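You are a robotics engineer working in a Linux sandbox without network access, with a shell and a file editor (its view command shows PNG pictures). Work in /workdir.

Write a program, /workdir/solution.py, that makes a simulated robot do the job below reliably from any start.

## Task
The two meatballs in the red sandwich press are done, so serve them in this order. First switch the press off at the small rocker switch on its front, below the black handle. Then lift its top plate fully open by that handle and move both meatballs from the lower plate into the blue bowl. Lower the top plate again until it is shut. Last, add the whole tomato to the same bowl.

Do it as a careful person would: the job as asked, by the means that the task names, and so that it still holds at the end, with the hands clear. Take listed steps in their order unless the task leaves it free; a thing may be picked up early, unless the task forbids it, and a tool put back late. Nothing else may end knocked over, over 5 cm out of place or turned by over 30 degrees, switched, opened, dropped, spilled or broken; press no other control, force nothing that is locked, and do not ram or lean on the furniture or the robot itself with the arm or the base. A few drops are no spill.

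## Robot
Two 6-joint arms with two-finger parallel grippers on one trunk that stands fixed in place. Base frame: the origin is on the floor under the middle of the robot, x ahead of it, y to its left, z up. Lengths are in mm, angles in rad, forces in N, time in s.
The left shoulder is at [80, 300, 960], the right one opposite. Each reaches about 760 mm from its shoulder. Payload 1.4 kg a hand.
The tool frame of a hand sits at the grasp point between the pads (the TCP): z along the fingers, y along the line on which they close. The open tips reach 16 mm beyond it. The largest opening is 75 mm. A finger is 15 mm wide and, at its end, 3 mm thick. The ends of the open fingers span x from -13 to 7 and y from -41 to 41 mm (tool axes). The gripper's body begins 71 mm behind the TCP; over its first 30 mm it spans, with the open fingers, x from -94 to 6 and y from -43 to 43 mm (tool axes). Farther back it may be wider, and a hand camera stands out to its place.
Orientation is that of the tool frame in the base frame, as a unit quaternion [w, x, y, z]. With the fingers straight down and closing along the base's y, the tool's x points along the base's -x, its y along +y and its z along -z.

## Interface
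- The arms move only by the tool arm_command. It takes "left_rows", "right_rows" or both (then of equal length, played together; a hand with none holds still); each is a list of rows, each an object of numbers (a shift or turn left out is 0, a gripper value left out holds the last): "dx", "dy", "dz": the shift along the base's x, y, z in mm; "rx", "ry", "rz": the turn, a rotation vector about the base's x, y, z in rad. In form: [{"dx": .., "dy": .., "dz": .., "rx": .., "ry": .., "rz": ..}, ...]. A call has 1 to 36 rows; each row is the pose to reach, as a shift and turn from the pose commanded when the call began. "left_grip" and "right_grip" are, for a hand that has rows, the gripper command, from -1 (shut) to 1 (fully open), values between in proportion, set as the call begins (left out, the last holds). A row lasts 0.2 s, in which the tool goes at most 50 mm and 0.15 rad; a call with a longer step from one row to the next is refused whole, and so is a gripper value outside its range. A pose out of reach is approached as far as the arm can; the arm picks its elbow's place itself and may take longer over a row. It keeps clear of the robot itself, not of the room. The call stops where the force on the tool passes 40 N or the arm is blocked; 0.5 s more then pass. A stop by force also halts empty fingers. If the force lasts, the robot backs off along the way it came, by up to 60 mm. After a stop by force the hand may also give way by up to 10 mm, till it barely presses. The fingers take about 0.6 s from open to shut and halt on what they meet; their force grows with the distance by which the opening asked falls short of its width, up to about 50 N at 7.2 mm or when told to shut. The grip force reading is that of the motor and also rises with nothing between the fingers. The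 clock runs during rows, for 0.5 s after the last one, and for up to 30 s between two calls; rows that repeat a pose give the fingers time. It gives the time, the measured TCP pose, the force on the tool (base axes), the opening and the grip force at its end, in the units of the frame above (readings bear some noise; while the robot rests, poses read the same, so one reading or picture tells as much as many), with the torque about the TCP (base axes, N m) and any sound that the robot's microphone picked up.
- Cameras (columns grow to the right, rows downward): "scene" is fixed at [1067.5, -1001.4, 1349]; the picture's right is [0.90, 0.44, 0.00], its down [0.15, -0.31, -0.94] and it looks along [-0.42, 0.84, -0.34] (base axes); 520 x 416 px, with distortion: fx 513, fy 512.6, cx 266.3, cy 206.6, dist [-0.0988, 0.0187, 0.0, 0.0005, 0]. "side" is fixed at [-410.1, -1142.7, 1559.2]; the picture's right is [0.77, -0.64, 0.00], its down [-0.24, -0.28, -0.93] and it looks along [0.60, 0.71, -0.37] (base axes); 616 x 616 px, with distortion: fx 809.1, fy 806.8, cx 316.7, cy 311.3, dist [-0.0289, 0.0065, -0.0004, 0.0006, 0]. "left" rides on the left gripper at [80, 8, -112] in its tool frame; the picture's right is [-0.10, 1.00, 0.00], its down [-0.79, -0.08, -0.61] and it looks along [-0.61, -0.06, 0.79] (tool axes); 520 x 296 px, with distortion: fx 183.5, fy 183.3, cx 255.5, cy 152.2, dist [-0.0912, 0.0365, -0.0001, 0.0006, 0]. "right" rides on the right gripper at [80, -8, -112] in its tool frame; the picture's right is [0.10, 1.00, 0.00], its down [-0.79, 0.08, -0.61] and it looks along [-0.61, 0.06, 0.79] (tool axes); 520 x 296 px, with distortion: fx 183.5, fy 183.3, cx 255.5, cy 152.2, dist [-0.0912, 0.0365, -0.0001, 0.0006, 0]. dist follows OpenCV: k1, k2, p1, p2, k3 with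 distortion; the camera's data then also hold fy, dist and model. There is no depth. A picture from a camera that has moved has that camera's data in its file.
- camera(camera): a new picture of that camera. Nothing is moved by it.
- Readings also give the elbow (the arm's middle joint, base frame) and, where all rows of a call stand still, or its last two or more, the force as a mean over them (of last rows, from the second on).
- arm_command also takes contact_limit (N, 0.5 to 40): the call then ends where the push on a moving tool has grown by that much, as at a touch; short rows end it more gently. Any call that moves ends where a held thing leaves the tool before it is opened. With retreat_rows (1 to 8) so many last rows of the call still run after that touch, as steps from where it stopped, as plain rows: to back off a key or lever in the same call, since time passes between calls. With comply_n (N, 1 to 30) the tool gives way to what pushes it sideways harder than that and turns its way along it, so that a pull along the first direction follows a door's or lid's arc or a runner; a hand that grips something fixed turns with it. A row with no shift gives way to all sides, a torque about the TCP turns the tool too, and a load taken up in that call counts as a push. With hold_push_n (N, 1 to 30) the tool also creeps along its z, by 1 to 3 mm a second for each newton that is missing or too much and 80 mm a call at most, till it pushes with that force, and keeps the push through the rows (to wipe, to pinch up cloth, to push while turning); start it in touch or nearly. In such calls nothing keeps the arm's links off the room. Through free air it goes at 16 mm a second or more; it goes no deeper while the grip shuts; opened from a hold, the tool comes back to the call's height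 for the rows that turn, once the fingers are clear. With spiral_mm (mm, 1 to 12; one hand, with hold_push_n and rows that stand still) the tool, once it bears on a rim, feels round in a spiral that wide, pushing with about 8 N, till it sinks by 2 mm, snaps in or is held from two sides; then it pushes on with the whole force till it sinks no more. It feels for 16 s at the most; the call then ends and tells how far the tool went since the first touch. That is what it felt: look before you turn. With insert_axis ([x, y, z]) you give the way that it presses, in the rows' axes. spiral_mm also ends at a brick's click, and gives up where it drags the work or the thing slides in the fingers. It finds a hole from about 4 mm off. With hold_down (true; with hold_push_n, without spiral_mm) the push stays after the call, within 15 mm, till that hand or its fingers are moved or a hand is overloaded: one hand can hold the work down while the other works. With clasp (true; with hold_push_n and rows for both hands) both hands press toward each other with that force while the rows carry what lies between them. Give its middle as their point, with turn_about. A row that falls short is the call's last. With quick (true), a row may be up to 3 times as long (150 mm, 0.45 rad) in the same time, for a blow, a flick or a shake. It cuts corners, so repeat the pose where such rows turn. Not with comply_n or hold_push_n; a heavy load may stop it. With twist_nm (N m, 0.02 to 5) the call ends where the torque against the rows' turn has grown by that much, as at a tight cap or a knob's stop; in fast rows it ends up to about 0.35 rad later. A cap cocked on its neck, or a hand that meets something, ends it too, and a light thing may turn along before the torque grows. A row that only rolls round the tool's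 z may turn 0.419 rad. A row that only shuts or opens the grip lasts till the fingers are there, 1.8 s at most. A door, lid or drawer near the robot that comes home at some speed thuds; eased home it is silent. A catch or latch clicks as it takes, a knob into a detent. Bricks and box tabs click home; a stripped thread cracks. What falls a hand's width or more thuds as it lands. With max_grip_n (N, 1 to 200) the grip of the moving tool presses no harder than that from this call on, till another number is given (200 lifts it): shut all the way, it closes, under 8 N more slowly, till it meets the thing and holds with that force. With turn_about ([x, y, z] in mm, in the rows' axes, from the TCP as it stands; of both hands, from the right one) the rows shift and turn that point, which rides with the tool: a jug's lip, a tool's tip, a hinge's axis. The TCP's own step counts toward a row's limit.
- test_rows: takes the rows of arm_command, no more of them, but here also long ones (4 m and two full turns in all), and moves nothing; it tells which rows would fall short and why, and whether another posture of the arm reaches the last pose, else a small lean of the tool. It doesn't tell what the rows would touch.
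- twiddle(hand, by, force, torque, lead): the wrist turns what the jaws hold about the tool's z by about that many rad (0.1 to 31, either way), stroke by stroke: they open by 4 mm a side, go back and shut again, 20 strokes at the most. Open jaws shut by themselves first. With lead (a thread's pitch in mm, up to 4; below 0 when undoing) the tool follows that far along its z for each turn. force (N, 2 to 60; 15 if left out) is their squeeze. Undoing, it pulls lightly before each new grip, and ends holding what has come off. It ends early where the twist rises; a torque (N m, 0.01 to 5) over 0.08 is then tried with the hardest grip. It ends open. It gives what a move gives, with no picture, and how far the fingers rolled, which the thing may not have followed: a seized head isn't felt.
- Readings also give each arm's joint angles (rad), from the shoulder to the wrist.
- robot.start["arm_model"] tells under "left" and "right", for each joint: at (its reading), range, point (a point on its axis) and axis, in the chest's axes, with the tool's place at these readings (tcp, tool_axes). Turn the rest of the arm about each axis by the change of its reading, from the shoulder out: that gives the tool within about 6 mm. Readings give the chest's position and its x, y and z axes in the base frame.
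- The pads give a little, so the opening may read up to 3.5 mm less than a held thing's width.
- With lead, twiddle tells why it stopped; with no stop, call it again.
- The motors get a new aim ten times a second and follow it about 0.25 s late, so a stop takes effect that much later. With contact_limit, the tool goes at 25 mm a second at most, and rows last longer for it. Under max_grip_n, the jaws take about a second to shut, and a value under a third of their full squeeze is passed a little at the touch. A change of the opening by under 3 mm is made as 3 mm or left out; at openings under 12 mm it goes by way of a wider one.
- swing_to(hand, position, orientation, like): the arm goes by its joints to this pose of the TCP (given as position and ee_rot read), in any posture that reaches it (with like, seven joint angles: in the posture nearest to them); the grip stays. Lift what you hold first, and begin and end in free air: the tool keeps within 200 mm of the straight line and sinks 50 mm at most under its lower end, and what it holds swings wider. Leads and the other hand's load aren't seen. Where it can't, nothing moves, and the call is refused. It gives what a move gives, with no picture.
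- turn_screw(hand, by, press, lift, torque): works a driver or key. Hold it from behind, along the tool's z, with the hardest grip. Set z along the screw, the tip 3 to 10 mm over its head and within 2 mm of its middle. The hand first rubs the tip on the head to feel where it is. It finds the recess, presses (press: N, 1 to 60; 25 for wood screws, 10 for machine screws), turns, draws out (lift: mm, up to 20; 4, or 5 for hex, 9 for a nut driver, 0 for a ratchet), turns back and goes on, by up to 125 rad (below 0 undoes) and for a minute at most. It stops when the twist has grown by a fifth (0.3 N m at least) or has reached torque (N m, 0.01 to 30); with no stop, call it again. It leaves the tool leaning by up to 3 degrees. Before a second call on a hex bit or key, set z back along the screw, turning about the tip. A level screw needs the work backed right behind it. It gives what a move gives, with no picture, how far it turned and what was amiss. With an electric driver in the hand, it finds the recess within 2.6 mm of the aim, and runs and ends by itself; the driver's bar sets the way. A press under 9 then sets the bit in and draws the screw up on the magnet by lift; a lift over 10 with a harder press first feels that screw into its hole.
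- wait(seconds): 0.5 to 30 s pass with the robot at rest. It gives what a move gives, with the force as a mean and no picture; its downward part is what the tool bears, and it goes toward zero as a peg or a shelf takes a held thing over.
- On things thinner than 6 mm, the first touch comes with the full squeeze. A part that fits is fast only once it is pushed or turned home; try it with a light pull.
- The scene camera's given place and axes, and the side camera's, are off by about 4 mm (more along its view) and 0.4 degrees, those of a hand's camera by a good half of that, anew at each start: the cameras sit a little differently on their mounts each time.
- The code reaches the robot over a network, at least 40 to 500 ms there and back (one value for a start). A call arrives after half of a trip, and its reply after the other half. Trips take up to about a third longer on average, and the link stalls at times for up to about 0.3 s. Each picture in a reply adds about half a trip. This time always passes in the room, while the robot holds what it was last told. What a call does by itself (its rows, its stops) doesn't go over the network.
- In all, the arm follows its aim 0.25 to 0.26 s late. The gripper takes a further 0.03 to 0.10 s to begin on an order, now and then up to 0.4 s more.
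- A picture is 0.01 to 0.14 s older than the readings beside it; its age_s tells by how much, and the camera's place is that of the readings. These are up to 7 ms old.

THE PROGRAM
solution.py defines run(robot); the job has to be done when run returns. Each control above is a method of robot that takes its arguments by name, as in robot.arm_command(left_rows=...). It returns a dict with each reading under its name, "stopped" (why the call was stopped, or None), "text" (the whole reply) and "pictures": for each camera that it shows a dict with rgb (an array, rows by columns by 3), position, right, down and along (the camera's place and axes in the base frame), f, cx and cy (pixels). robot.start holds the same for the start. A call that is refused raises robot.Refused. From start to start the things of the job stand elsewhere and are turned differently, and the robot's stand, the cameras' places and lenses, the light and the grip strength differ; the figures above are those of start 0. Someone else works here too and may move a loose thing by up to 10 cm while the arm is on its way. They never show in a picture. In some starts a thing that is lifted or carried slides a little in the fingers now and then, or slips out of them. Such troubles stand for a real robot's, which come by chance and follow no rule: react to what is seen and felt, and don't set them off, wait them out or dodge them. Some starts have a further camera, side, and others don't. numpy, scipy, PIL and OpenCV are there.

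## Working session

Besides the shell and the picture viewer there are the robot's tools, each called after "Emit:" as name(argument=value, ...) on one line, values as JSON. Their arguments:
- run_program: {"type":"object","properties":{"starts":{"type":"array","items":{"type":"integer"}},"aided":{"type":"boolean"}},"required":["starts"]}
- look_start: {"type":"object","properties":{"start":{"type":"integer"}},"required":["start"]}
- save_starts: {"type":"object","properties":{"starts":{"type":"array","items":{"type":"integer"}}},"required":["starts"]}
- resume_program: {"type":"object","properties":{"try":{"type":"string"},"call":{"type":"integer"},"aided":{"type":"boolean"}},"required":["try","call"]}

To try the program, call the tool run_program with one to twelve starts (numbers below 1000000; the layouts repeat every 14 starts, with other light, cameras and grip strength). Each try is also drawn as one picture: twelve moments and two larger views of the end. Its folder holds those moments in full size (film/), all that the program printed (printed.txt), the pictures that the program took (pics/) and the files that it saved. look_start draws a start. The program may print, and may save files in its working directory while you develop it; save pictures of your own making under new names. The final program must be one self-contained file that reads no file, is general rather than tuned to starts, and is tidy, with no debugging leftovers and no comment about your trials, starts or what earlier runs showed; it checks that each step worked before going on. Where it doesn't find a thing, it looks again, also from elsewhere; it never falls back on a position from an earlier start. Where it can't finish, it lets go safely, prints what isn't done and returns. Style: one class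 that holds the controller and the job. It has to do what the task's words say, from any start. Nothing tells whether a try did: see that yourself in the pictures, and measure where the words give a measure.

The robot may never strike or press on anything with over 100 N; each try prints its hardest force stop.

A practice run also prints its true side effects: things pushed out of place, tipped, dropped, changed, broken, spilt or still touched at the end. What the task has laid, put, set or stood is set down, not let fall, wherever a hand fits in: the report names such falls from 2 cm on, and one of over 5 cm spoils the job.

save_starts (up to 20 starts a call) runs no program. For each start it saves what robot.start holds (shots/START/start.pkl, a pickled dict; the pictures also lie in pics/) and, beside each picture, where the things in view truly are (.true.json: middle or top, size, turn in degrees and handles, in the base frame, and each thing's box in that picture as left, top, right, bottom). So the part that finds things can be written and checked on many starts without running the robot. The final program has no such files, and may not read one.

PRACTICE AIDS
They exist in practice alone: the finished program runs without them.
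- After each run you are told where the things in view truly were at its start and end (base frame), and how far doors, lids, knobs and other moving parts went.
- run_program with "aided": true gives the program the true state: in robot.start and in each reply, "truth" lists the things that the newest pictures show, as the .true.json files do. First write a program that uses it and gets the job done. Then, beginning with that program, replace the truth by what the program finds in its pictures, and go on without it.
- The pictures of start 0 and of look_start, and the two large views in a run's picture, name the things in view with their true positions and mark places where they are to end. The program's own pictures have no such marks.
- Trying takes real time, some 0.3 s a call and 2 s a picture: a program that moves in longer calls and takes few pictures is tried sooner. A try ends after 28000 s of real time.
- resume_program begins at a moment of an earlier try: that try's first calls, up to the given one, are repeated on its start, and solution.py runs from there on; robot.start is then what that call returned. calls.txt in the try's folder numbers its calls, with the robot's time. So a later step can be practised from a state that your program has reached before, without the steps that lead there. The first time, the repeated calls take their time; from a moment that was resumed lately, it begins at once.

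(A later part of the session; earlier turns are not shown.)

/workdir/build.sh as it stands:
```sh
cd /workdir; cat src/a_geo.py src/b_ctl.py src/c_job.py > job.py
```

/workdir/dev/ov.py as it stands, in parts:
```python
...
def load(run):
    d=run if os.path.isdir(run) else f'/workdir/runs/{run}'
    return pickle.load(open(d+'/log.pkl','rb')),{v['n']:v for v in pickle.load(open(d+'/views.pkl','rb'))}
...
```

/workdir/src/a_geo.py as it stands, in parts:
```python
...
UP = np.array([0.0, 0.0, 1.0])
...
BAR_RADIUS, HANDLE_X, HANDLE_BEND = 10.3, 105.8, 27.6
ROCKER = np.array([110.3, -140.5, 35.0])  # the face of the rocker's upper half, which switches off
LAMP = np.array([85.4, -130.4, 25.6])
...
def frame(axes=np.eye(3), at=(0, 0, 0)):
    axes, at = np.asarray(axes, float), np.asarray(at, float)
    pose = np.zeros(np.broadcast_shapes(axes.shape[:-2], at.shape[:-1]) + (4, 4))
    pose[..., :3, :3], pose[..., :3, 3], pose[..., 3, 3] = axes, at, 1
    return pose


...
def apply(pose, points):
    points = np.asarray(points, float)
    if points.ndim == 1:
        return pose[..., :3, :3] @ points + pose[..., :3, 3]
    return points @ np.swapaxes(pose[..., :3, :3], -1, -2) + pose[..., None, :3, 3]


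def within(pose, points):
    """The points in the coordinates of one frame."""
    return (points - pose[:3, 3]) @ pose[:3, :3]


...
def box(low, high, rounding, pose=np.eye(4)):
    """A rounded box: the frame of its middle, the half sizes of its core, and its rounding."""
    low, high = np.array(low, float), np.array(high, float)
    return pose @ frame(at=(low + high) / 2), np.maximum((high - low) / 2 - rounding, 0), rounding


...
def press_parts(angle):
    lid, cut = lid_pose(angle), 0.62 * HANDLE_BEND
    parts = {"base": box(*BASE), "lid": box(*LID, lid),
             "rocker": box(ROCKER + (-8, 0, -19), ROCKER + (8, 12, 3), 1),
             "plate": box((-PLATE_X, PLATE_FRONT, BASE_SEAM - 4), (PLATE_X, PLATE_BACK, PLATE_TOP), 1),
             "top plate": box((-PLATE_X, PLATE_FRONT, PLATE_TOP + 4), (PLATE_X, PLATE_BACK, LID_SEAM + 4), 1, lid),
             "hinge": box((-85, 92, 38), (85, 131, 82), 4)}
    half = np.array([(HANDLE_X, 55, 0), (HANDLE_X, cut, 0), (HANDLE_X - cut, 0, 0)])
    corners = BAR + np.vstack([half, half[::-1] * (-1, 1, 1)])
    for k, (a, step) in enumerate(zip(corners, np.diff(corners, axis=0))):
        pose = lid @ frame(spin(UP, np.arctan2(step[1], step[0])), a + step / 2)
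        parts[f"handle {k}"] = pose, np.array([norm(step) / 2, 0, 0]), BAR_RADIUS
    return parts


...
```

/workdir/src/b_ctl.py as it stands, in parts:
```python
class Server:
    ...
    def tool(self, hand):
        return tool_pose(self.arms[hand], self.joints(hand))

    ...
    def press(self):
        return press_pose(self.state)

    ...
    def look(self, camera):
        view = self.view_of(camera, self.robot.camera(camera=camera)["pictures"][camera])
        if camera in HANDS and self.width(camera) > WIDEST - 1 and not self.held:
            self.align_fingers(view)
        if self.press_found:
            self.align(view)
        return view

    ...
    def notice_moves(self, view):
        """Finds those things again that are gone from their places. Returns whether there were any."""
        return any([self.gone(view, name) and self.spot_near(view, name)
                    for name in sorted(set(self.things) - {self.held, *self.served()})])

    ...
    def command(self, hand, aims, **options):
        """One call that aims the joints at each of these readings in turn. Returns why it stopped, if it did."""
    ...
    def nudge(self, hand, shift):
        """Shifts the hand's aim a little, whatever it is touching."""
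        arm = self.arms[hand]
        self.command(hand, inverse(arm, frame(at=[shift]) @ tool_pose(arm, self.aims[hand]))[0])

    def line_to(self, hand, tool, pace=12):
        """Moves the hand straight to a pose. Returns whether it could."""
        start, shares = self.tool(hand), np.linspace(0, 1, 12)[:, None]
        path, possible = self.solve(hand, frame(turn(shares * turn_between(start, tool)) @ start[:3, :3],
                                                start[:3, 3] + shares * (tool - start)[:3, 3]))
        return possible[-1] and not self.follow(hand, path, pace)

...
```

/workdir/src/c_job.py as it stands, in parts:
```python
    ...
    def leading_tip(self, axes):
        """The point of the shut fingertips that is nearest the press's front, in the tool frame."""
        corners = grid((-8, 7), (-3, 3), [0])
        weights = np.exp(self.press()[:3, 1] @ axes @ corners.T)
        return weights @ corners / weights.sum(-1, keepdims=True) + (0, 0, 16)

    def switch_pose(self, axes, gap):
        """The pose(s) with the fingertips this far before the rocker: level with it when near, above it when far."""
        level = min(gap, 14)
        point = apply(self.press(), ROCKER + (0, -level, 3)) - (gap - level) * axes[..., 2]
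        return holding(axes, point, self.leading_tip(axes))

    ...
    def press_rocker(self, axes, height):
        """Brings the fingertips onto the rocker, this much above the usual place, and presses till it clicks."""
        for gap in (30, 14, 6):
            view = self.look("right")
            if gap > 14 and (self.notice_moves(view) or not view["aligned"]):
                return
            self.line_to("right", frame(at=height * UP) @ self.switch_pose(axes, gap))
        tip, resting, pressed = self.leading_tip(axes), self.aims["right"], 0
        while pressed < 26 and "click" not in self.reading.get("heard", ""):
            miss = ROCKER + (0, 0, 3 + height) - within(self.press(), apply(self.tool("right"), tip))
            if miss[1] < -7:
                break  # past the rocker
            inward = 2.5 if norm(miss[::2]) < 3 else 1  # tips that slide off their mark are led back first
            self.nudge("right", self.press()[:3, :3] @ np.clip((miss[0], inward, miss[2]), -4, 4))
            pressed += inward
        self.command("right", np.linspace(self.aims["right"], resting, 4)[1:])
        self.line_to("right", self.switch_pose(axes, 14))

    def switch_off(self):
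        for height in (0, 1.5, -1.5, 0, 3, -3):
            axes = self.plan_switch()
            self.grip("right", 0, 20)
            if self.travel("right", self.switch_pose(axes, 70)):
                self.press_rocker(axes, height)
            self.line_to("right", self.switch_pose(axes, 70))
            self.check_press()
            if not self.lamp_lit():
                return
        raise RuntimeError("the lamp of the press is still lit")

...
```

```bash
cd /workdir; python - <<'E'
p='src/a_geo.py'; s=open(p).read()
s=s.replace("ROCKER = np.array([110.3, -140.5, 35.0])  # the face of the rocker's upper half, which switches off","ROCKER = np.array([110.3, -140.5, 37.3])  # the upper end of the rocker, where a push switches off")
s=s.replace('box(ROCKER + (-8, 0, -19), ROCKER + (8, 12, 3), 1)','box(ROCKER + (-8, 0, -21), ROCKER + (8, 12, 1), 1)')
open(p,'w').write(s)
p='src/c_job.py'; s=open(p).read()
s=s.replace("ROCKER + (0, -level, 3))","ROCKER + (0, -level, 0))")
old=s[s.index("        for gap in (30, 14, 6):"):s.index('        self.command("right", np.linspace(self.aims["right"], resting, 4)[1:])')]
new='''        for gap in (30, 14, 8):
            view = self.look("right")
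            if gap > 14 and (self.notice_moves(view) or not view["aligned"]):
                return
            self.line_to("right", frame(at=height * UP) @ self.switch_pose(axes, gap))
        tip, resting, pressed = self.leading_tip(axes), self.aims["right"], 0
        for _ in range(25):
            aside, gap, rise = ROCKER + height * UP - within(self.press(), apply(self.tool("right"), tip))
            if "click" in self.reading.get("heard", "") or gap < -7 or pressed > 27:
                break
            if np.hypot(aside, rise) < 2.3:
                inward = 2.5
            elif rise > 0 and gap < 3:
                inward = 1  # tips that slide down the rocker are led back up while they press
            else:
                inward = np.clip(gap - 5, -4, 2.5)  # others are lined up in front of it first
            self.nudge("right", self.press()[:3, :3] @ np.clip((aside, inward, rise), -4, 4))
            pressed += inward
'''
s=s.replace(old,new).replace("for height in (0, 1.5, -1.5, 0, 3, -3):","for height in (0, -1.2, 1.5, -2.5, 0, 3, -4):")
open(p,'w').write(s)
E
sh build.sh; python - <<'E'
import pickle
V=pickle.load(open('/workdir/runs/017_start21/views.pkl','rb')); print([(v['n'],v['name']) for v in V if not v['aligned']])
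E
sh dev/dbg.sh 017_start21 56 90
```

```text
[(1, 'scene'), (9, 'right'), (11, 'right'), (66, 'right'), (70, 'right'), (201, 'right')]
[56] look scene [(266, 0.92)] cpu 0.1
[57] t=91.2 left n=4 p=[ 765.7  293.4 1097.9] F=[-4.2 -1.1  1.3] w=19.8 f=15.4 
[58] look scene [(264, 0.92)] cpu 0.1
[59] t=93.0 left n=4 p=[ 769.2  295.5 1097.3] F=[-3.4 -0.8  1.2] w=19.8 f=15.7 
[60] look scene [(265, 0.92)] cpu 0.1
[61] t=94.9 right n=3 p=[ 369.8 -411.6  999.5] F=[ 1.4 -1.3 -0.8] w=75.0 f=0.1 
[62] t=98.7 right n=16 p=[ 500.8  -87.3 1048.7] F=[-5.1 -1.9 -2.2] w=75.0 f=0.1 
[63] look right [(157, 0.81)] tool@press [ 101.7 -228.6  298.8] jump [ 0.5  5.7 -1.5] [ 0.6 -0.7  0.4]
    spot meatball 1 right @press [ 47.9 -93.1  74.5] err [-1.4 -1.3 -0.5] r+4.3 48 1.00
    spot meatball 2 right @press [-86.3 -70.2  74.5] err [ 3.2 -3.5 -0.5] r-2.3 45 0.94
   search merit 4.4 cpu 2.6
PLAN pick right meatball 1 z [ 41.7  26.3 -87. ] y [-53.3  84.6  -0. ]
[64] t=103.3 right n=3 p=[ 500.6  -86.5 1048.5] F=[-4.4 -2.  -2.7] w=52.0 f=0.0 
[65] t=105.5 right n=8 p=[568.   28.4 910.8] F=[-3.7 -2.3 -1.3] w=52.0 f=0.0 
[66] look right [(0, 0.0), (0, 0.0), (0, 0.0)] tool@press [  47.2 -113.1  155.8] jump [ 0.2 -3.1 -4. ] [-0.9  0.  -0.1]
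    confirm meatball 1 right FAILED r+0.5 3 0.06
[67] t=107.4 right n=3 p=[559.2  22.7 918. ] F=[-1.4  0.1 -2.5] w=52.0 f=0.1 
[68] t=108.9 right n=3 p=[560.7  23.3 926.1] F=[-2.2 -0.4 -2.3] w=75.0 f=0.0 
[69] t=111.2 right n=8 p=[ 433.4  -13.8 1068.5] F=[4.3 2.8 4.8] w=75.0 f=0.0 
[70] look right [(6, 0.07), (5, 0.06), (6, 0.07), (6, 0.07), (6, 0.07), (6, 0.07)] tool@press [   7.1 -242.5  322.6] jump [ 0.3 -0.  -0.2] [ 0.  0. -0.]
    spot meatball 1 right 14800 nothing
[71] t=115.7 right n=14 p=[ 681.6 -159.1 1029.4] F=[0.2 0.  2.7] w=75.0 f=0.1 
[72] look right [(77, 0.91)] tool@press [ 261.1 -120.5  271.6] jump [-2.3 -0.7 -3.3] [-0.3  0.6  0.2]
    confirm bowl right @press [308.3 -90.2  25.5] err [ 0.1 -3.8 -2.5] r-0.1 40 0.83
    spot meatball 1 right 1089 nothing
[73] t=118.2 right n=7 p=[ 566.1 -115.  1051. ] F=[7.6 1.9 2.8] w=75.0 f=0.0 
[74] look right [(226, 0.9)] tool@press [ 161.  -189.   293.4] jump [ 2.4  1.3 -1.3] [0.2 0.1 0.1]
    spot meatball 1 right @press [-79.7 -73.1  74.4] err [ 9.7 -6.4 -0.6] r+0.8 41 0.85
    spot meatball 2 right @press [ 49.8 -94.   74.5] err [ 0.6 -2.2 -0.5] r+3.5 48 1.00
   search merit 4.4 cpu 2.5
PLAN pick right meatball 2 z [ 41.5  26.1 -87.1] y [-53.3  84.6   0. ]
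[75] t=122.6 right n=3 p=[ 566.1 -115.  1051.1] F=[3.5 1.6 0.4] w=52.0 f=0.0 
[76] t=127.0 right n=18 p=[564.6  24.  912.5] F=[-4.3 -3.1 -1.1] w=52.0 f=0.1 
[77] look right [(92, 0.86)] tool@press [  52.4 -116.3  158.7] jump [ 3.1 -1.2  2.3] [-0.3 -0.2 -0. ]
    confirm meatball 2 right @press [ 48.1 -93.6  74.5] err [-1.1 -1.8 -0.5] r+3.0 47 0.98
[78] t=129.0 right n=5 p=[564.2  31.3 863.4] F=[-8.7 -7.  -1.8] w=52.0 f=0.1 
[79] look right [(89, 0.86)] tool@press [  48.1 -112.9  111.1] jump [1.5 0.7 2. ] [ 0.1 -0.  -0.1]
    confirm meatball 2 right @press [ 48.1 -93.5  74.4] err [-1.1 -1.7 -0.6] r+2.9 38 0.79
[80] t=130.6 right n=3 p=[574.5  37.1 840. ] F=[2.1 2.1 0.4] w=52.0 f=0.0 
[81] look right [(87, 0.86)] tool@press [ 48.1 -98.9  91.5] jump [-1.5  2.8  5.4] [ 0.7 -0.1  0.1]
    confirm meatball 2 right @press [ 47.8 -94.5  74.2] err [-1.4 -2.6 -0.8] r+2.1 48 1.00
[82] t=132.4 right n=4 p=[576.4  40.4 834.4] F=[1.9 1.6 1.8] w=52.0 f=0.0 
[83] look right [(84, 0.86)] tool@press [ 47.3 -98.4  81.6] jump [-0.4 -0.   1.2] [ 0.  -0.  -0.1]
    confirm meatball 2 right @press [ 47.5 -94.9  74.4] err [-1.7 -3.1 -0.6] r+1.9 48 1.00
[84] t=136.1 right n=8 p=[574.7  40.6 831.8] F=[-7.3 -5.   0.3] w=32.0 f=5.4 
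[85] t=138.4 right n=8 p=[558.2  29.9 894.7] F=[ 0.1  0.5 -2.5] w=32.0 f=6.0 
[86] look right [(88, 0.86)] tool@press [  45.3 -118.5  141.5] jump [-0.4  0.2 -1. ] [-0.   0.1  0. ]
    held [0.5 0.  8. ] -> [-1.8 -0.   6. ] (np.int64(20), np.float64(1.0))
   search merit -6.9 cpu 2.2
PLAN place z [ 76.4   8.8 -64. ] y [-11.5  99.3  -0.1] at [17.7  1.9  0.4] hold [-1.8 -0.   6. ]
[87] t=143.8 right n=11 p=[ 720.9 -175.   843.5] F=[4.7 0.5 0.1] w=32.0 f=6.2 
[88] look right [(87, 0.79)] tool@press [296.7 -98.6  86.9] jump [-4.6  3.6  3.2] [0.5 0.2 0.5]
    held [-1.8 -0.   6. ] -> [-2.8 -0.   5.5] (np.int64(22), np.float64(1.0))
    confirm bowl right @press [309.2 -88.3  27.5] err [ 1.  -1.9 -0.5] r+0.0 28 0.97
[89] t=145.8 right n=5 p=[ 738.8 -179.1  812.9] F=[-16.6  -2.9   1.5] w=32.0 f=6.2 
[90] look right [(78, 0.83)] tool@press [309.1 -86.3  56.4] jump [-0.4  0.8  1.4] [0.2 0.2 0.1]
    held [-2.8 -0.   5.5] -> [-2.8 -0.   5.5] (np.int64(22), np.float64(0.8461538461538461))
    confirm bowl right @press [311.  -86.5  24.3] err [ 2.8 -0.1 -3.7] r-0.3 20 0.67
```

```bash
cd /workdir/dev; python ov.py 017_start21 1.3 1 9 11 66 70 201 63
```

```text
(no output)
```

View /workdir/v/ov.png

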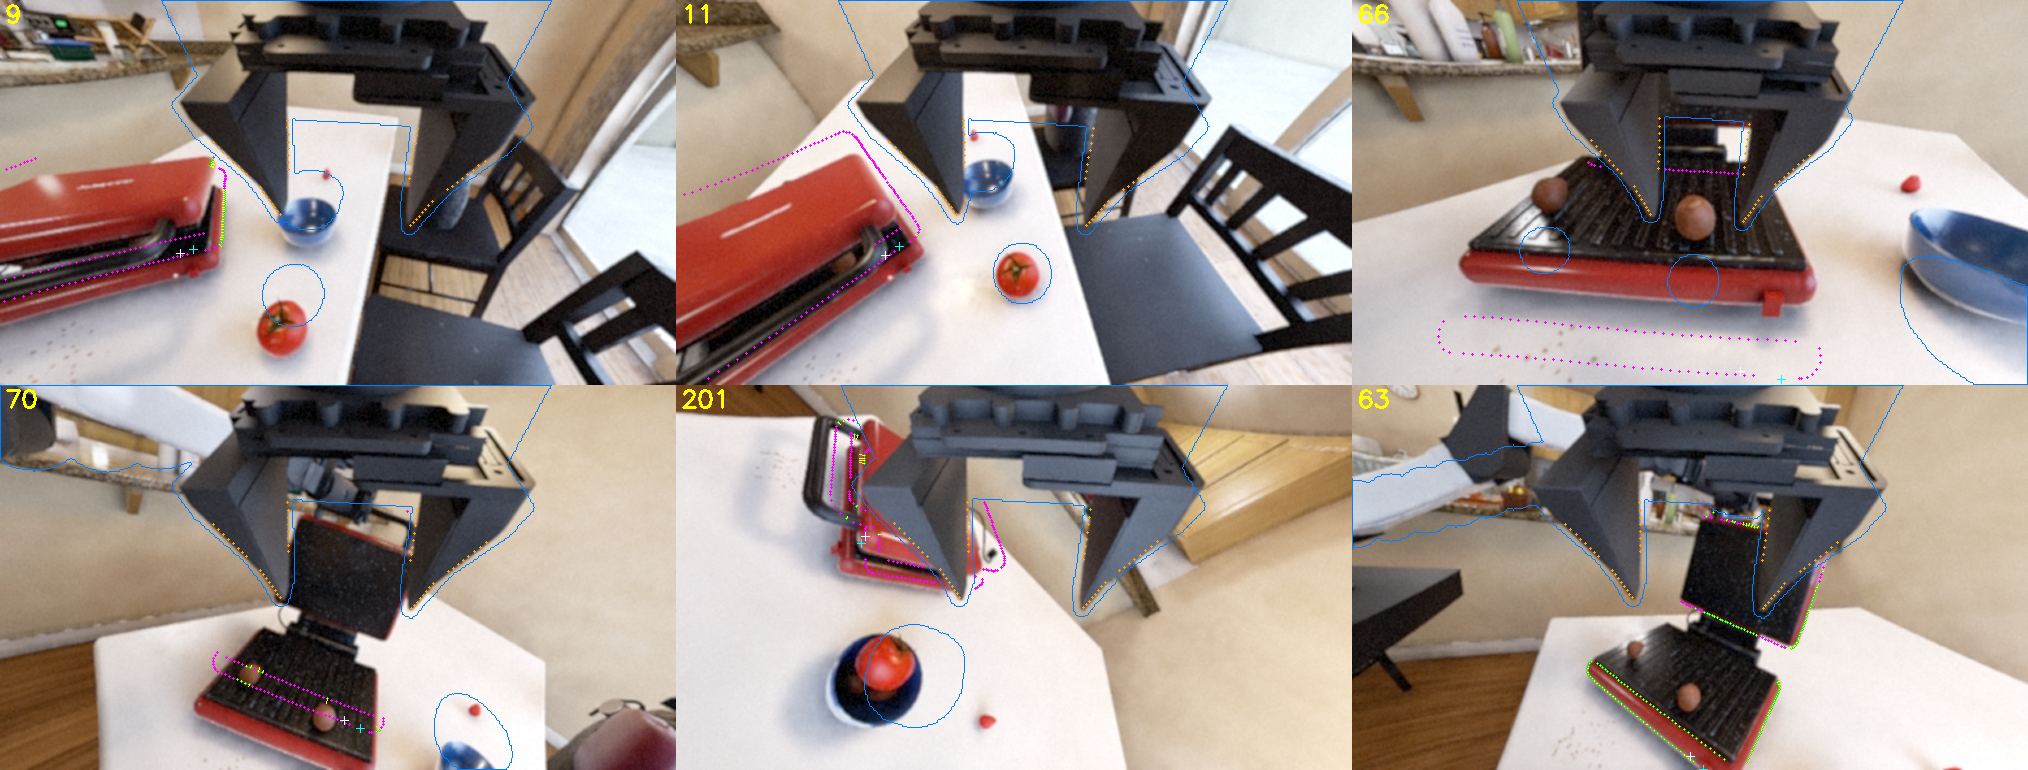

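```bash
cd /workdir; ls; wc -l src/*.py job.py; cat build.sh; cat src/a_geo.py
```

```text
__pycache__
build.sh
dev
job.py
pics
runs
shots
solution.py
src
src_v1
src_v2
src_v3
start0
tools
v
   501 src/a_geo.py
   559 src/b_ctl.py
   420 src/c_job.py
  1480 job.py
  2960 total
cd /workdir; cat src/a_geo.py src/b_ctl.py src/c_job.py > job.py
"""Serves the meatballs from the sandwich press, and then the tomato, into the blue bowl.

The outline of the press is matched in every picture. A Kalman filter turns these matches into the
press's pose, its lid angle and the errors of the joint readings and cameras, so that the hands are
steered by where they truly are. Lengths are in mm, angles in rad unless said otherwise.
"""

import itertools

import cv2
import numpy as np
from scipy.linalg import block_diag
from scipy.ndimage import map_coordinates
from scipy.spatial.distance import cdist
from scipy.spatial.transform import Rotation

UP = np.array([0.0, 0.0, 1.0])

# The robot.
HANDS = ("left", "right")
JOINTS = [0, 1, 3, 4, 5, 6]
FRICTION = np.radians([0.17, 0.55, 0.45, 0.33, 0.3, 0.27])  # how far a joint rests behind its aim
SAG = np.radians([0.3, 0.7, 0.6, 1.2, 0.5, 0.5])  # the most that is made up for of a further lag
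READING_ERROR = np.radians([1.2, 2.2, 2.2, 2.8, 2.2, 3.0])
WIDEST = 75.0
ARMS_APART = 25.0  # kept between the arms, on top of the usual distance from things
# A finger's section along the tool's z: z, its far edge in x (the near one is at 7), thickness.
FINGER = np.array([(-62, -62, 25), (-50, -60, 23), (-25, -35, 10), (0, -19, 4.5), (16, -8, 3)], float)

# The press, in its own frame: x along the hinge, y from front to back, z up from the table.
HINGE = np.array([0.0, 118.0, 71.0])
BASE = ((-149.9, -130.0, 7.8), (149.9, 98.8, 45.2), 17.8)  # corner, corner, rounding
LID = ((-148.8, -129.2, 74.1), (148.8, 97.7, 117.9), 19.5)
PLATE_X, PLATE_FRONT, PLATE_BACK, PLATE_TOP = 138.4, -117.9, 85.0, 59.0
BASE_SEAM, LID_SEAM = 44.9, 75.6
BAR = np.array([0.0, -182.9, 85.0])
BAR_RADIUS, HANDLE_X, HANDLE_BEND = 10.3, 105.8, 27.6
ROCKER = np.array([110.3, -140.5, 37.3])  # the upper end of the rocker, where a push switches off
LAMP = np.array([85.4, -130.4, 25.6])
SHUT, AJAR, OPEN = 0.0, np.radians(8), np.radians(100.6)
USUAL_TABLE = 740.0

# The loose things: colour, and outline as (radius, height over the middle).
RED, DARK, BLUE, BROWN, PALE = range(5)
BALL = 15.5
SHAPES = {
    "bowl": (BLUE, np.array([(27, -28), (29, -24), (41, -14), (48, -1), (52, 14), (55.5, 27.5)])),
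    "tomato": (RED, np.array([(15, -25.5), (23, -22), (28.5, -16), (31.8, -8), (32.7, 0), (31.8, 8),
                              (28.5, 16), (23, 22), (15, 25.5)])),
    "meatball": (BROWN, BALL * np.sin(np.linspace(-1.5, 1.5, 13)[:, None] + [np.pi / 2, 0])),
}
MEATBALLS = ("meatball 1", "meatball 2")
ROUGHNESS = {"bowl": 0.8, "tomato": 0.9, "meatball": 1.4}  # how far the true outline may stray
SWELL = {"bowl": 0.7, "tomato": 0.9, "meatball": 3.0}  # how much larger or smaller the thing may look
# How each is taken: the fingers' opening, their force, and where in the tool its middle is to be.
GRASPS = {"meatball": (52.0, 3.0, np.array([-1.0, 0, 6.5])), "tomato": (WIDEST, 4.5, np.array([-4.0, 0, 2]))}

# The filter's state: press (x, y, z, turn), lid angle, joint or camera errors, hand cameras' shifts.
PRESS, LID_ANGLE, STATES = np.arange(4), 4, 35
ERROR = {name: 5 + 6 * k + np.arange(6) for k, name in enumerate(HANDS + ("scene", "side"))}
MOUNT = {hand: 29 + 3 * k + np.arange(3) for k, hand in enumerate(HANDS)}


# ---- Frames and cameras ----

def norm(v):
    return np.linalg.norm(v, axis=-1)


def unit(v):
    return np.asarray(v, float) / np.maximum(norm(v), 1e-9)[..., None]


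def spin(axis, angle):
    """The rotation(s) by angle about a unit axis."""
    cross, angle = np.cross(np.eye(3), axis), np.asarray(angle, float)[..., None, None]
    return np.eye(3) + np.sin(angle) * cross + (1 - np.cos(angle)) * (cross @ cross)


def turn(vector):
    return Rotation.from_rotvec(vector).as_matrix()


def turn_between(a, b):
    """The rotation vector that turns frame a into frame b."""
    return Rotation.from_matrix(b[..., :3, :3] @ np.swapaxes(a[..., :3, :3], -1, -2)).as_rotvec()


def frame(axes=np.eye(3), at=(0, 0, 0)):
    axes, at = np.asarray(axes, float), np.asarray(at, float)
    pose = np.zeros(np.broadcast_shapes(axes.shape[:-2], at.shape[:-1]) + (4, 4))
    pose[..., :3, :3], pose[..., :3, 3], pose[..., 3, 3] = axes, at, 1
    return pose


def frame_of_axes(axes, at):
    return frame(Rotation.from_matrix(np.array(axes, float).T).as_matrix(), at)


def apply(pose, points):
    points = np.asarray(points, float)
    if points.ndim == 1:
        return pose[..., :3, :3] @ points + pose[..., :3, 3]
    return points @ np.swapaxes(pose[..., :3, :3], -1, -2) + pose[..., None, :3, 3]


def within(pose, points):
    """The points in the coordinates of one frame."""
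    return (points - pose[:3, 3]) @ pose[:3, :3]


def aim(yaw, pitch, roll):
    """Tool axes with the fingers heading along yaw, dipping by pitch and rolled about themselves."""
    return spin(UP, yaw) @ spin((0, 1, 0), np.pi / 2 + pitch) @ spin(UP, roll)


def holding(axes, point, offset):
    """The tool pose(s) with these axes that have the point at this offset in the tool."""
    return frame(axes, point - (axes @ np.asarray(offset, float)[..., None])[..., 0])


def grid(*ranges):
    return np.stack(np.meshgrid(*ranges, indexing="ij"), -1).reshape(-1, len(ranges)).astype(float)


def circle(count):
    angles = np.arange(count) * 2 * np.pi / count
    return np.column_stack([np.cos(angles), np.sin(angles)])


def project(view, points):
    """Pixels of points that are given in the camera's frame."""
    depth = np.maximum(points[..., 2], 1e-3)
    x, y = np.clip(points[..., 0] / depth, -4, 4), np.clip(points[..., 1] / depth, -4, 4)
    k1, k2, p1, p2, k3 = view.get("dist", np.zeros(5))
    r = x * x + y * y
    gain = 1 + r * (k1 + r * (k2 + r * k3))
    x, y = x * gain + 2 * p1 * x * y + p2 * (r + 2 * x * x), y * gain + p1 * (r + 2 * y * y) + 2 * p2 * x * y
    return np.stack([view["f"] * x + view["cx"], view.get("fy", view["f"]) * y + view["cy"]], -1)


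def pick_pixels(image, pixels, outside):
    """The image's values at the nearest pixels, or `outside` beyond its border."""
    height, width = image.shape
    col, row = np.rint(pixels[..., 0]).astype(int), np.rint(pixels[..., 1]).astype(int)
    inside = (col > 0) & (col < width - 1) & (row > 0) & (row < height - 1)
    return np.where(inside, image[row.clip(0, height - 1), col.clip(0, width - 1)], outside)


# ---- Arms ----

def arm_of(start, hand):
    """The geometry of one arm in the base frame."""
    model, chest = start["arm_model"][hand], frame_of_axes(start["chest axes"], start["chest position"])
    arm = {key: np.array(model[key], float)[JOINTS] for key in ("at", "range", "point", "axis")}
    point = arm["point"] = apply(chest, arm["point"])
    axis = arm["axis"] = unit(arm["axis"] @ chest[:3, :3].T)
    tool = arm["tool"] = chest @ frame_of_axes(model["tool_axes"], model["tcp"])
    wrist = point[4] + axis[4] * (axis[4] @ (point[5] - point[4]))
    arm.update(wrist=within(tool, wrist), jut=norm((point[1] - point[0])[:2]), sign=np.ones(6), zero=np.zeros(6),
               lengths=norm(np.diff([point[1], point[2], point[3], wrist], axis=0)))
    plain = inverse(arm, tool)[0]
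    arm["sign"] = np.sign(np.diag(inverse(arm, tool_pose(arm, arm["at"] + 0.05 * np.eye(6)))[0] - plain))
    arm["zero"] = arm["at"] - arm["sign"] * plain
    outward = -axis[4] * np.sign(axis[4] @ tool[:3, 0])
    arm["bulk"] = [np.linspace(point[1], point[2], 7), np.linspace(point[2], point[3], 7),
                   np.array([(point[3] + wrist) / 2, wrist + 35 * outward, wrist + 68 * outward])]
    return arm


def link_moves(arm, joints):
    """For each link, the motion that takes it from the model's posture to these joint angles."""
    moves, change = [np.eye(4)], joints - arm["at"]
    for k, (point, axis) in enumerate(zip(arm["point"], arm["axis"])):
        axes = spin(axis, change[..., k])
        moves.append(moves[-1] @ frame(axes, point - axes @ point))
    return moves[1:]


def tool_pose(arm, joints):
    return link_moves(arm, joints)[-1] @ arm["tool"]


def inverse(arm, tool):
    """The elbow-up joint angles for tool pose(s), and the reach that is left over."""
    upper, fore, hand = arm["lengths"]
    x, y, z = np.moveaxis(apply(tool, arm["wrist"]) - [*arm["point"][0, :2], arm["point"][1, 2]], -1, 0)
    heading = np.arctan2(y, x)
    axes = spin(UP, -heading) @ tool[..., :3, :3]
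    pitch, yaw = np.arctan2(-axes[..., 2, 2], axes[..., 0, 2]), np.arcsin(axes[..., 1, 2].clip(-1, 1))
    roll = np.arctan2(axes[..., 1, 0], axes[..., 1, 1])
    out, up = np.hypot(x, y) - arm["jut"] - hand * np.cos(pitch), z + hand * np.sin(pitch)
    bend = np.arccos(np.clip((out ** 2 + up ** 2 - upper ** 2 - fore ** 2) / (2 * upper * fore), -1, 1))
    lift = np.arctan2(up, out) + np.arctan2(fore * np.sin(bend), upper + fore * np.cos(bend))
    plain = np.stack([heading, lift, bend, pitch + lift - bend, yaw, roll], -1)
    return arm["zero"] + arm["sign"] * plain, upper + fore - np.hypot(out, up)


def hand_spheres(width):
    """Spheres (x, y, z, radius) that fill the gripper and its camera, in the tool frame."""
    spheres = [(*centre, 11) for centre in grid(np.linspace(-84, -2, 6), np.linspace(-35, 35, 5), (-72, -91))]
    spheres += [(-44, 0, z, 32) for z in (-115, -140, -165)] + [(x, 0, -120, 11) for x in (0, 20, 40, 60)]
    spheres += [(80, 0, -114, 20)]
    for z in (14, 8, 2, -4, -11, -19, -28, -39, -52):
        far, radius = np.interp(z, (-62, 0, 16), (-94, -21, -8)), np.interp(z, FINGER[:, 0], FINGER[:, 2]) / 2
        for x in np.linspace(far + radius, 7.5 - radius, 3 if z > 5 else 5):
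            spheres += [(x, side * (width / 2 + radius), z, radius) for side in (-1, 1)]
    return np.array(spheres, float)


def arm_spheres(arm, joints, spheres):
    """Centres and radii of spheres that fill the arm and hand at these joint angles."""
    moves = link_moves(arm, joints)
    centres = [apply(move, points) for move, points in zip(moves[1:], arm["bulk"])]
    centres = np.concatenate(centres + [apply(moves[-1] @ arm["tool"], spheres[:, :3])], -2)
    return centres, np.r_[np.full(centres.shape[-2] - len(spheres), 42.0), spheres[:, 3]]


# ---- Shapes ----

def box(low, high, rounding, pose=np.eye(4)):
    """A rounded box: the frame of its middle, the half sizes of its core, and its rounding."""
    low, high = np.array(low, float), np.array(high, float)
    return pose @ frame(at=(low + high) / 2), np.maximum((high - low) / 2 - rounding, 0), rounding


def box_gap(part, points):
    pose, half, rounding = part
    beyond = np.abs(within(pose, points)) - half
    return norm(np.maximum(beyond, 0)) + np.minimum(beyond.max(-1), 0) - rounding


def ray_gap(part, eye, rays, near, far):
    """By how much each ray misses a rounded box between two distances."""
    pose, half, rounding = part
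    eye, rays = within(pose, eye), rays @ pose[:3, :3]
    for _ in range(10):
        middle = np.broadcast_to((near + far) / 2, len(rays))
        point = eye + rays * middle[:, None]
        miss = point - np.clip(point, -half, half)
        past = (miss * rays).sum(1) > 0
        near, far = np.where(past, near, middle), np.where(past, middle, far)
    return norm(miss) - rounding


def bowl_gap(points):
    """Distance from the bowl's wall, for points given from its middle."""
    wall = np.vstack([(0, -23), (22, -22), SHAPES["bowl"][1][2:] - (1.5, 0)])
    flat = np.stack([norm(points[..., :2]), points[..., 2]], -1)
    gaps = [norm(flat - a - np.clip((flat - a) @ step / (step @ step), 0, 1)[..., None] * step)
            for a, step in zip(wall, np.diff(wall, axis=0))]
    return np.min(gaps, 0) - 2


def lid_pose(angle):
    axes = spin((-1, 0, 0), angle)
    return frame(axes, HINGE - axes @ HINGE)


def press_pose(state):
    return frame(spin(UP, state[3]), state[:3])


def press_parts(angle):
    lid, cut = lid_pose(angle), 0.62 * HANDLE_BEND
    parts = {"base": box(*BASE), "lid": box(*LID, lid),
             "rocker": box(ROCKER + (-8, 0, -21), ROCKER + (8, 12, 1), 1),
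             "plate": box((-PLATE_X, PLATE_FRONT, BASE_SEAM - 4), (PLATE_X, PLATE_BACK, PLATE_TOP), 1),
             "top plate": box((-PLATE_X, PLATE_FRONT, PLATE_TOP + 4), (PLATE_X, PLATE_BACK, LID_SEAM + 4), 1, lid),
             "hinge": box((-85, 92, 38), (85, 131, 82), 4)}
    half = np.array([(HANDLE_X, 55, 0), (HANDLE_X, cut, 0), (HANDLE_X - cut, 0, 0)])
    corners = BAR + np.vstack([half, half[::-1] * (-1, 1, 1)])
    for k, (a, step) in enumerate(zip(corners, np.diff(corners, axis=0))):
        pose = lid @ frame(spin(UP, np.arctan2(step[1], step[0])), a + step / 2)
        parts[f"handle {k}"] = pose, np.array([norm(step) / 2, 0, 0]), BAR_RADIUS
    return parts


def kind_of(name):
    return name.split()[0]


def size_of(name):
    """A loose thing's radius and half height."""
    return SHAPES[kind_of(name)][1].max(0)


def round_surface(name):
    """Points all over a loose thing, from its middle."""
    return np.vstack([np.c_[radius * circle(48), np.full(48, height)] for radius, height in SHAPES[kind_of(name)][1]])


def tube_outline(centres, along, radius, eye):
    """Where lines of sight graze a tube with these centres and directions: points and normals."""
    sight = eye - centres
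    across = sight - along * (sight * along).sum(-1, keepdims=True)
    length = np.maximum(norm(across), radius + 1e-3)[:, None]
    aside = np.sqrt(length ** 2 - radius ** 2) * np.cross(along, across)
    normals = np.vstack([(radius * across + side * aside) / length ** 2 for side in (-1, 1)])
    return np.tile(centres, (2, 1)) + radius * normals, normals


def box_outline(part, eye, step):
    """The outline of a rounded box as seen from the eye: points and normals."""
    pose, half, rounding = part
    eye, points, normals = within(pose, eye), [], []
    for signs in grid(*[(-1, 1)] * 3):
        corner = half * signs
        sight, share = unit(eye - corner), min(rounding / norm(eye - corner), 1)
        across = unit(np.cross(sight, (0.1, 0.2, 1)))
        ring = share * sight + np.sqrt(1 - share ** 2) * circle(24) @ [across, np.cross(sight, across)]
        ring = ring[(ring * signs >= 0).all(1)]
        points.append(corner + rounding * ring)
        normals.append(ring)
        for k in np.flatnonzero((signs > 0) & (half > 2)):
            along = np.eye(3)[k]
            centres = corner - np.arange(0, 2 * half[k], step)[:, None] * along
            point, normal = tube_outline(centres, along, rounding, eye)
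            outer = (normal * signs >= -1e-6).all(1)
            points.append(point[outer])
            normals.append(normal[outer])
    return apply(pose, np.vstack(points)), np.vstack(normals) @ pose[:3, :3].T


def handle_outline(lid, eye, step):
    """The outline of the handle as seen from the eye: points and normals."""
    straight, bend = np.arange(step / 2, HANDLE_X - HANDLE_BEND, step), np.linspace(0, np.pi / 2, 7)
    leg = np.arange(HANDLE_BEND + step, 45, step)
    x = np.r_[straight, HANDLE_X - HANDLE_BEND * (1 - np.sin(bend)), np.full(len(leg), HANDLE_X)]
    y = np.r_[0 * straight, HANDLE_BEND * (1 - np.cos(bend)), leg]
    centres = apply(lid, BAR + np.column_stack([np.r_[-x[::-1], x], np.r_[y[::-1], y], np.zeros(2 * len(x))]))
    along = unit(np.gradient(centres, axis=0))
    sideways = np.abs((unit(eye - centres) * along).sum(1)) < 0.95
    return tube_outline(centres[sideways], along[sideways], BAR_RADIUS, eye)


def seam_lines(pose, height, facing, eye, step):
    """Where a red shell meets its black plate, on the sides that face the eye: points and normals."""
    corners = apply(pose, [(-PLATE_X, PLATE_BACK, height), (-PLATE_X, PLATE_FRONT, height),
                           (PLATE_X, PLATE_FRONT, height), (PLATE_X, PLATE_BACK, height)])
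    points, normals, face = [], [], facing * pose[:3, 2]
    for corner, side in zip(corners, np.diff(corners, axis=0)):
        line = corner + np.arange(12, norm(side) - 10, step)[:, None] * unit(side)
        sight, out = unit(eye - line), np.cross(unit(side), pose[:3, 2])
        normal = unit(np.cross(sight, side))
        shown = (sight @ out > 0.25) & (sight @ face > 0.08)
        points.append(line[shown])
        normals.append((normal * np.sign(normal @ (face - out))[:, None])[shown])
    return np.vstack(points), np.vstack(normals)


def press_edges(angle, eye, step=7):
    """The edges of the press that show from the eye: points, normals, colours, and which are on the lid."""
    parts, lid = press_parts(angle), lid_pose(angle)
    points, normals = box_outline(parts["lid"], eye, step)
    upward = normals @ lid[:3, 2]
    grazing = (upward > 0.965) & ((normals - upward[:, None] * lid[:3, 2]) @ (eye - parts["lid"][0][:3, 3]) < 0)
    edges = []
    for own, colour, on_lid, (points, normals) in (
            (("base",), RED, False, box_outline(parts["base"], eye, step)),
            (("lid",), RED, True, (points[~grazing], normals[~grazing])),
            (("handle",), DARK, True, handle_outline(lid, eye, step)),
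            (("base", "plate"), RED, False, seam_lines(np.eye(4), BASE_SEAM, 1, eye, step)),
            (("lid", "top plate"), RED, True, seam_lines(lid, LID_SEAM, -1, eye, step))):
        distance, shown = norm(points - eye), np.ones(len(points), bool)
        inner, outer = unit(points - 2 * normals - eye), unit(points + 0.006 * distance[:, None] * normals - eye)
        for name, part in parts.items():
            if not name.startswith(own):
                alike = len(own) == 1 and (colour == RED) == (name in ("base", "lid", "rocker"))
                shown &= ray_gap(part, eye, inner, 0, distance) > 1
                shown &= ray_gap(part, eye, outer, 0, distance + 500 * alike) > 1
        edges.append((points[shown], normals[shown], np.full(shown.sum(), colour), np.full(shown.sum(), on_lid)))
    return [np.concatenate(column) for column in zip(*edges)]


def round_edges(kind, centre, eye):
    """The outline of a loose thing as seen from the eye: points (from its middle) and normals."""
    surface, sight = round_surface(kind), unit(centre - eye)
    across = unit(np.cross(sight, UP + 1e-4))
    normals = circle(48) @ [across, np.cross(sight, across)]
    rays = surface + centre - eye
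    points = surface[np.argmax((rays / (rays @ sight)[:, None]) @ normals.T, 0)]
    sharp = (points[:, 2] > 20) | (kind != "bowl")  # the bowl's wall mirrors the table, so only its rim counts
    return points[sharp], normals[sharp]


def finger_edges(width):
    """The edges of the fingers that their own camera sees sharply, in the tool frame: points and normals."""
    lines = (((7, 1.3, 12), (7, 6.15, -14), (0, 1, 0)), ((7, 10.2, -24), (7, 18.6, -44), (0, 1, 0)),
             ((-19.1, 0, 0), (-35.2, 0, -25), (0, -1, 0)))
    points = np.vstack([np.linspace(a, b, 8) for a, b, _ in lines]) + (0, width / 2, 0)
    normals = np.repeat([normal for _, _, normal in lines], 8, axis=0)
    return np.vstack([points, points * (1, -1, 1)]), np.vstack([normals, normals * (1, -1, 1)])


# ---- Pictures ----

def colour_maps(rgb):
    """For each colour, a level that grows with it and the pixels that have it, after white balance."""
    image = rgb.astype(np.float32)
    palest = image.min(2)
    white = image[palest >= np.percentile(palest, 85)].mean(0)
    r, g, b = np.moveaxis(image * np.clip(white.mean() / white, 0.8, 1.25), -1, 0)
    bright = np.maximum(np.maximum(r, g), b)
    red, warmth = r - g - 0.6 * np.abs(g - b), (r - g) / (bright + 25)
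    return (np.stack([red, -bright, b - 1.3 * r, 200 * warmth]),
            np.stack([red > 0.28 * bright + 6, (bright < 120) & (red < 0.2 * bright + 10),
                      (b - r > 0.15 * bright + 4) & (b >= g - 2) | (bright < 30) & (b > r - 4),
                      (warmth > 0.18) & (warmth < 0.5), (palest > 75) & (palest > 0.65 * bright)]))


def hull_mask(view, points, grow):
    """The pixels covered by the convex hull of points in the camera's frame."""
    mask = np.zeros(view["rgb"].shape[:2], np.uint8)
    points = points[points[:, 2] > 0.1 * norm(points)]
    if len(points) > 2:
        hull = cv2.convexHull(np.rint(project(view, points)).astype(np.int32))
        cv2.fillConvexPoly(mask, hull, 1)
        cv2.polylines(mask, [hull], True, 1, 2 * grow + 1)
    return mask > 0


def edge_shifts(view, hidden, pixels, across, colours, reach):
    """For each expected edge: how far off the picture has it, whether it has it, whether it can be seen."""
    steps = np.arange(-reach - 3, reach + 3.01, 0.5)
    line = pixels[:, None] + across[:, None] * steps[:, None]
    where = [np.broadcast_to(colours[:, None], line.shape[:2]), line[..., 1], line[..., 0]]
    level, coloured = (map_coordinates(view[key], where, float, order=1, mode="nearest") for key in ("level", "has"))
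    blind = pick_pixels(hidden, line, True)
    inner = (level[:, :-12] + level[:, 2:-10] + level[:, 3:-9]) / 3
    outer = (level[:, 12:] + level[:, 10:-2] + level[:, 9:-3]) / 3
    slope, steps = level[:, 4:-8] - level[:, 8:-4], steps[6:-6]
    good = (inner - outer > 0.33 * np.abs(inner) + 7) & (slope > 6) & (coloured[:, :-12] + coloured[:, 2:-10] > 0.9)
    good &= ~(blind[:, :-12] | blind[:, 6:-6] | blind[:, 12:])
    good[:, 1:-1] &= (slope[:, 1:-1] >= slope[:, :-2]) & (slope[:, 1:-1] > slope[:, 2:])
    score = (good * np.sqrt(np.abs(slope)) * np.exp(-0.5 * (steps / reach) ** 2))[:, 1:-1]
    rows, best = np.arange(len(pixels)), score.argmax(1) + 1
    before, peak, after = slope[rows, best - 1], slope[rows, best], slope[rows, best + 1]
    shift = steps[best] + 0.25 * np.clip((before - after) / np.minimum(before - 2 * peak + after, -1e-6), -1, 1)
    middle = blind.shape[1] // 2
    return shift, score.max(1) > 0, ~blind[:, middle - 6:middle + 7].any(1)


def fit_edges(view, hidden, model, prior, cov, free, guess=None, noise=2.5, roughness=0.6):
    """A robust Kalman update that lays a model's edges on the picture's.

    model(state) gives the edges' colours and a function that places their points, moved out along
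    their normals by a given length, in the camera's frame for any state near by. Returns the state,
    its covariance, the number of points that match and their share of those that can be seen.
    """
    state, known, reach = (prior if guess is None else guess).copy(), np.linalg.inv(cov), None
    for _ in range(12):
        colours, place = model(state)
        points = place(state, 0)
        if len(points) < 8:
            return prior, cov, 0, 0.0
        pixels = project(view, points)
        across = unit(project(view, place(state, 0.3)) - pixels)
        slopes = np.zeros((len(points), len(state)))
        for k in free:
            nudged = state + 1e-5 * (np.arange(len(state)) == k)
            slopes[:, k] = ((project(view, place(nudged, 0)) - pixels) * across).sum(1) / 1e-5
        spread = np.sqrt(((slopes @ cov) * slopes).sum(1))[~pick_pixels(hidden, pixels, True)]
        if len(spread) < 8:
            return prior, cov, 0, 0.0
        blur = np.hypot(0.5, roughness * view["f"] / norm(points))
        settled = reach is not None and reach <= 4
        reach = np.clip(3 * np.percentile(spread, 75), 4, 30) if reach is None else max(0.65 * reach, 3.5)
        shift, found, seen = edge_shifts(view, hidden, pixels, across, colours, np.rint(max(reach, 2.5 * np.median(blur))))
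        change = np.zeros(len(state))
        for tolerance in (0.6, 0.36, 0.24, 0.15, 0.15):
            misfit = (shift - slopes @ change) / np.maximum(tolerance * reach, 1.5 * blur)
            weight = found / (1 + misfit ** 2) ** 2 / (noise * blur) ** 2
            information = known + slopes.T @ (slopes * weight[:, None])
            change = np.linalg.solve(information, slopes.T @ (weight * shift) + known @ (prior - state))
        state += change
        if settled:
            break
    matches = (found & seen & (np.abs(shift - slopes @ change) < 2.2 * blur)).sum()
    return state, np.linalg.inv(information), matches, matches / max(seen.sum(), 1)


def blob_scores(view, hidden, camera, kind, centres):
    """For each place: how much it looks like this kind of thing, with its colour within and not around it,
    how much of what lies around it is pale, and how much of it is in sight."""
    colour, (radius, height) = SHAPES[kind][0], size_of(kind)
    sight = unit(centres - camera[:3, 3])
    across = unit(np.cross(sight, UP + 1e-4))
    tall = np.hypot(radius * sight[:, 2], height * norm(sight[:, :2]))
    axes = np.stack([radius * across, tall[:, None] * np.cross(sight, across)], 1)
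    inner, outer = (project(view, within(camera, centres[:, None] + pattern @ axes))
                    for pattern in (np.vstack([0.3 * circle(5), 0.75 * circle(12)]), 1.45 * circle(16)))

    def share(pixels, has, least=0.6):
        seen = ~pick_pixels(hidden, pixels, True)
        return (pick_pixels(view["has"][has], pixels, False) & seen).mean(1) / np.maximum(seen.mean(1), least)

    in_sight = 1 - pick_pixels(hidden, inner, True).mean(1)
    return share(inner, colour) - share(outer, colour), share(outer, PALE, 1), in_sight
```

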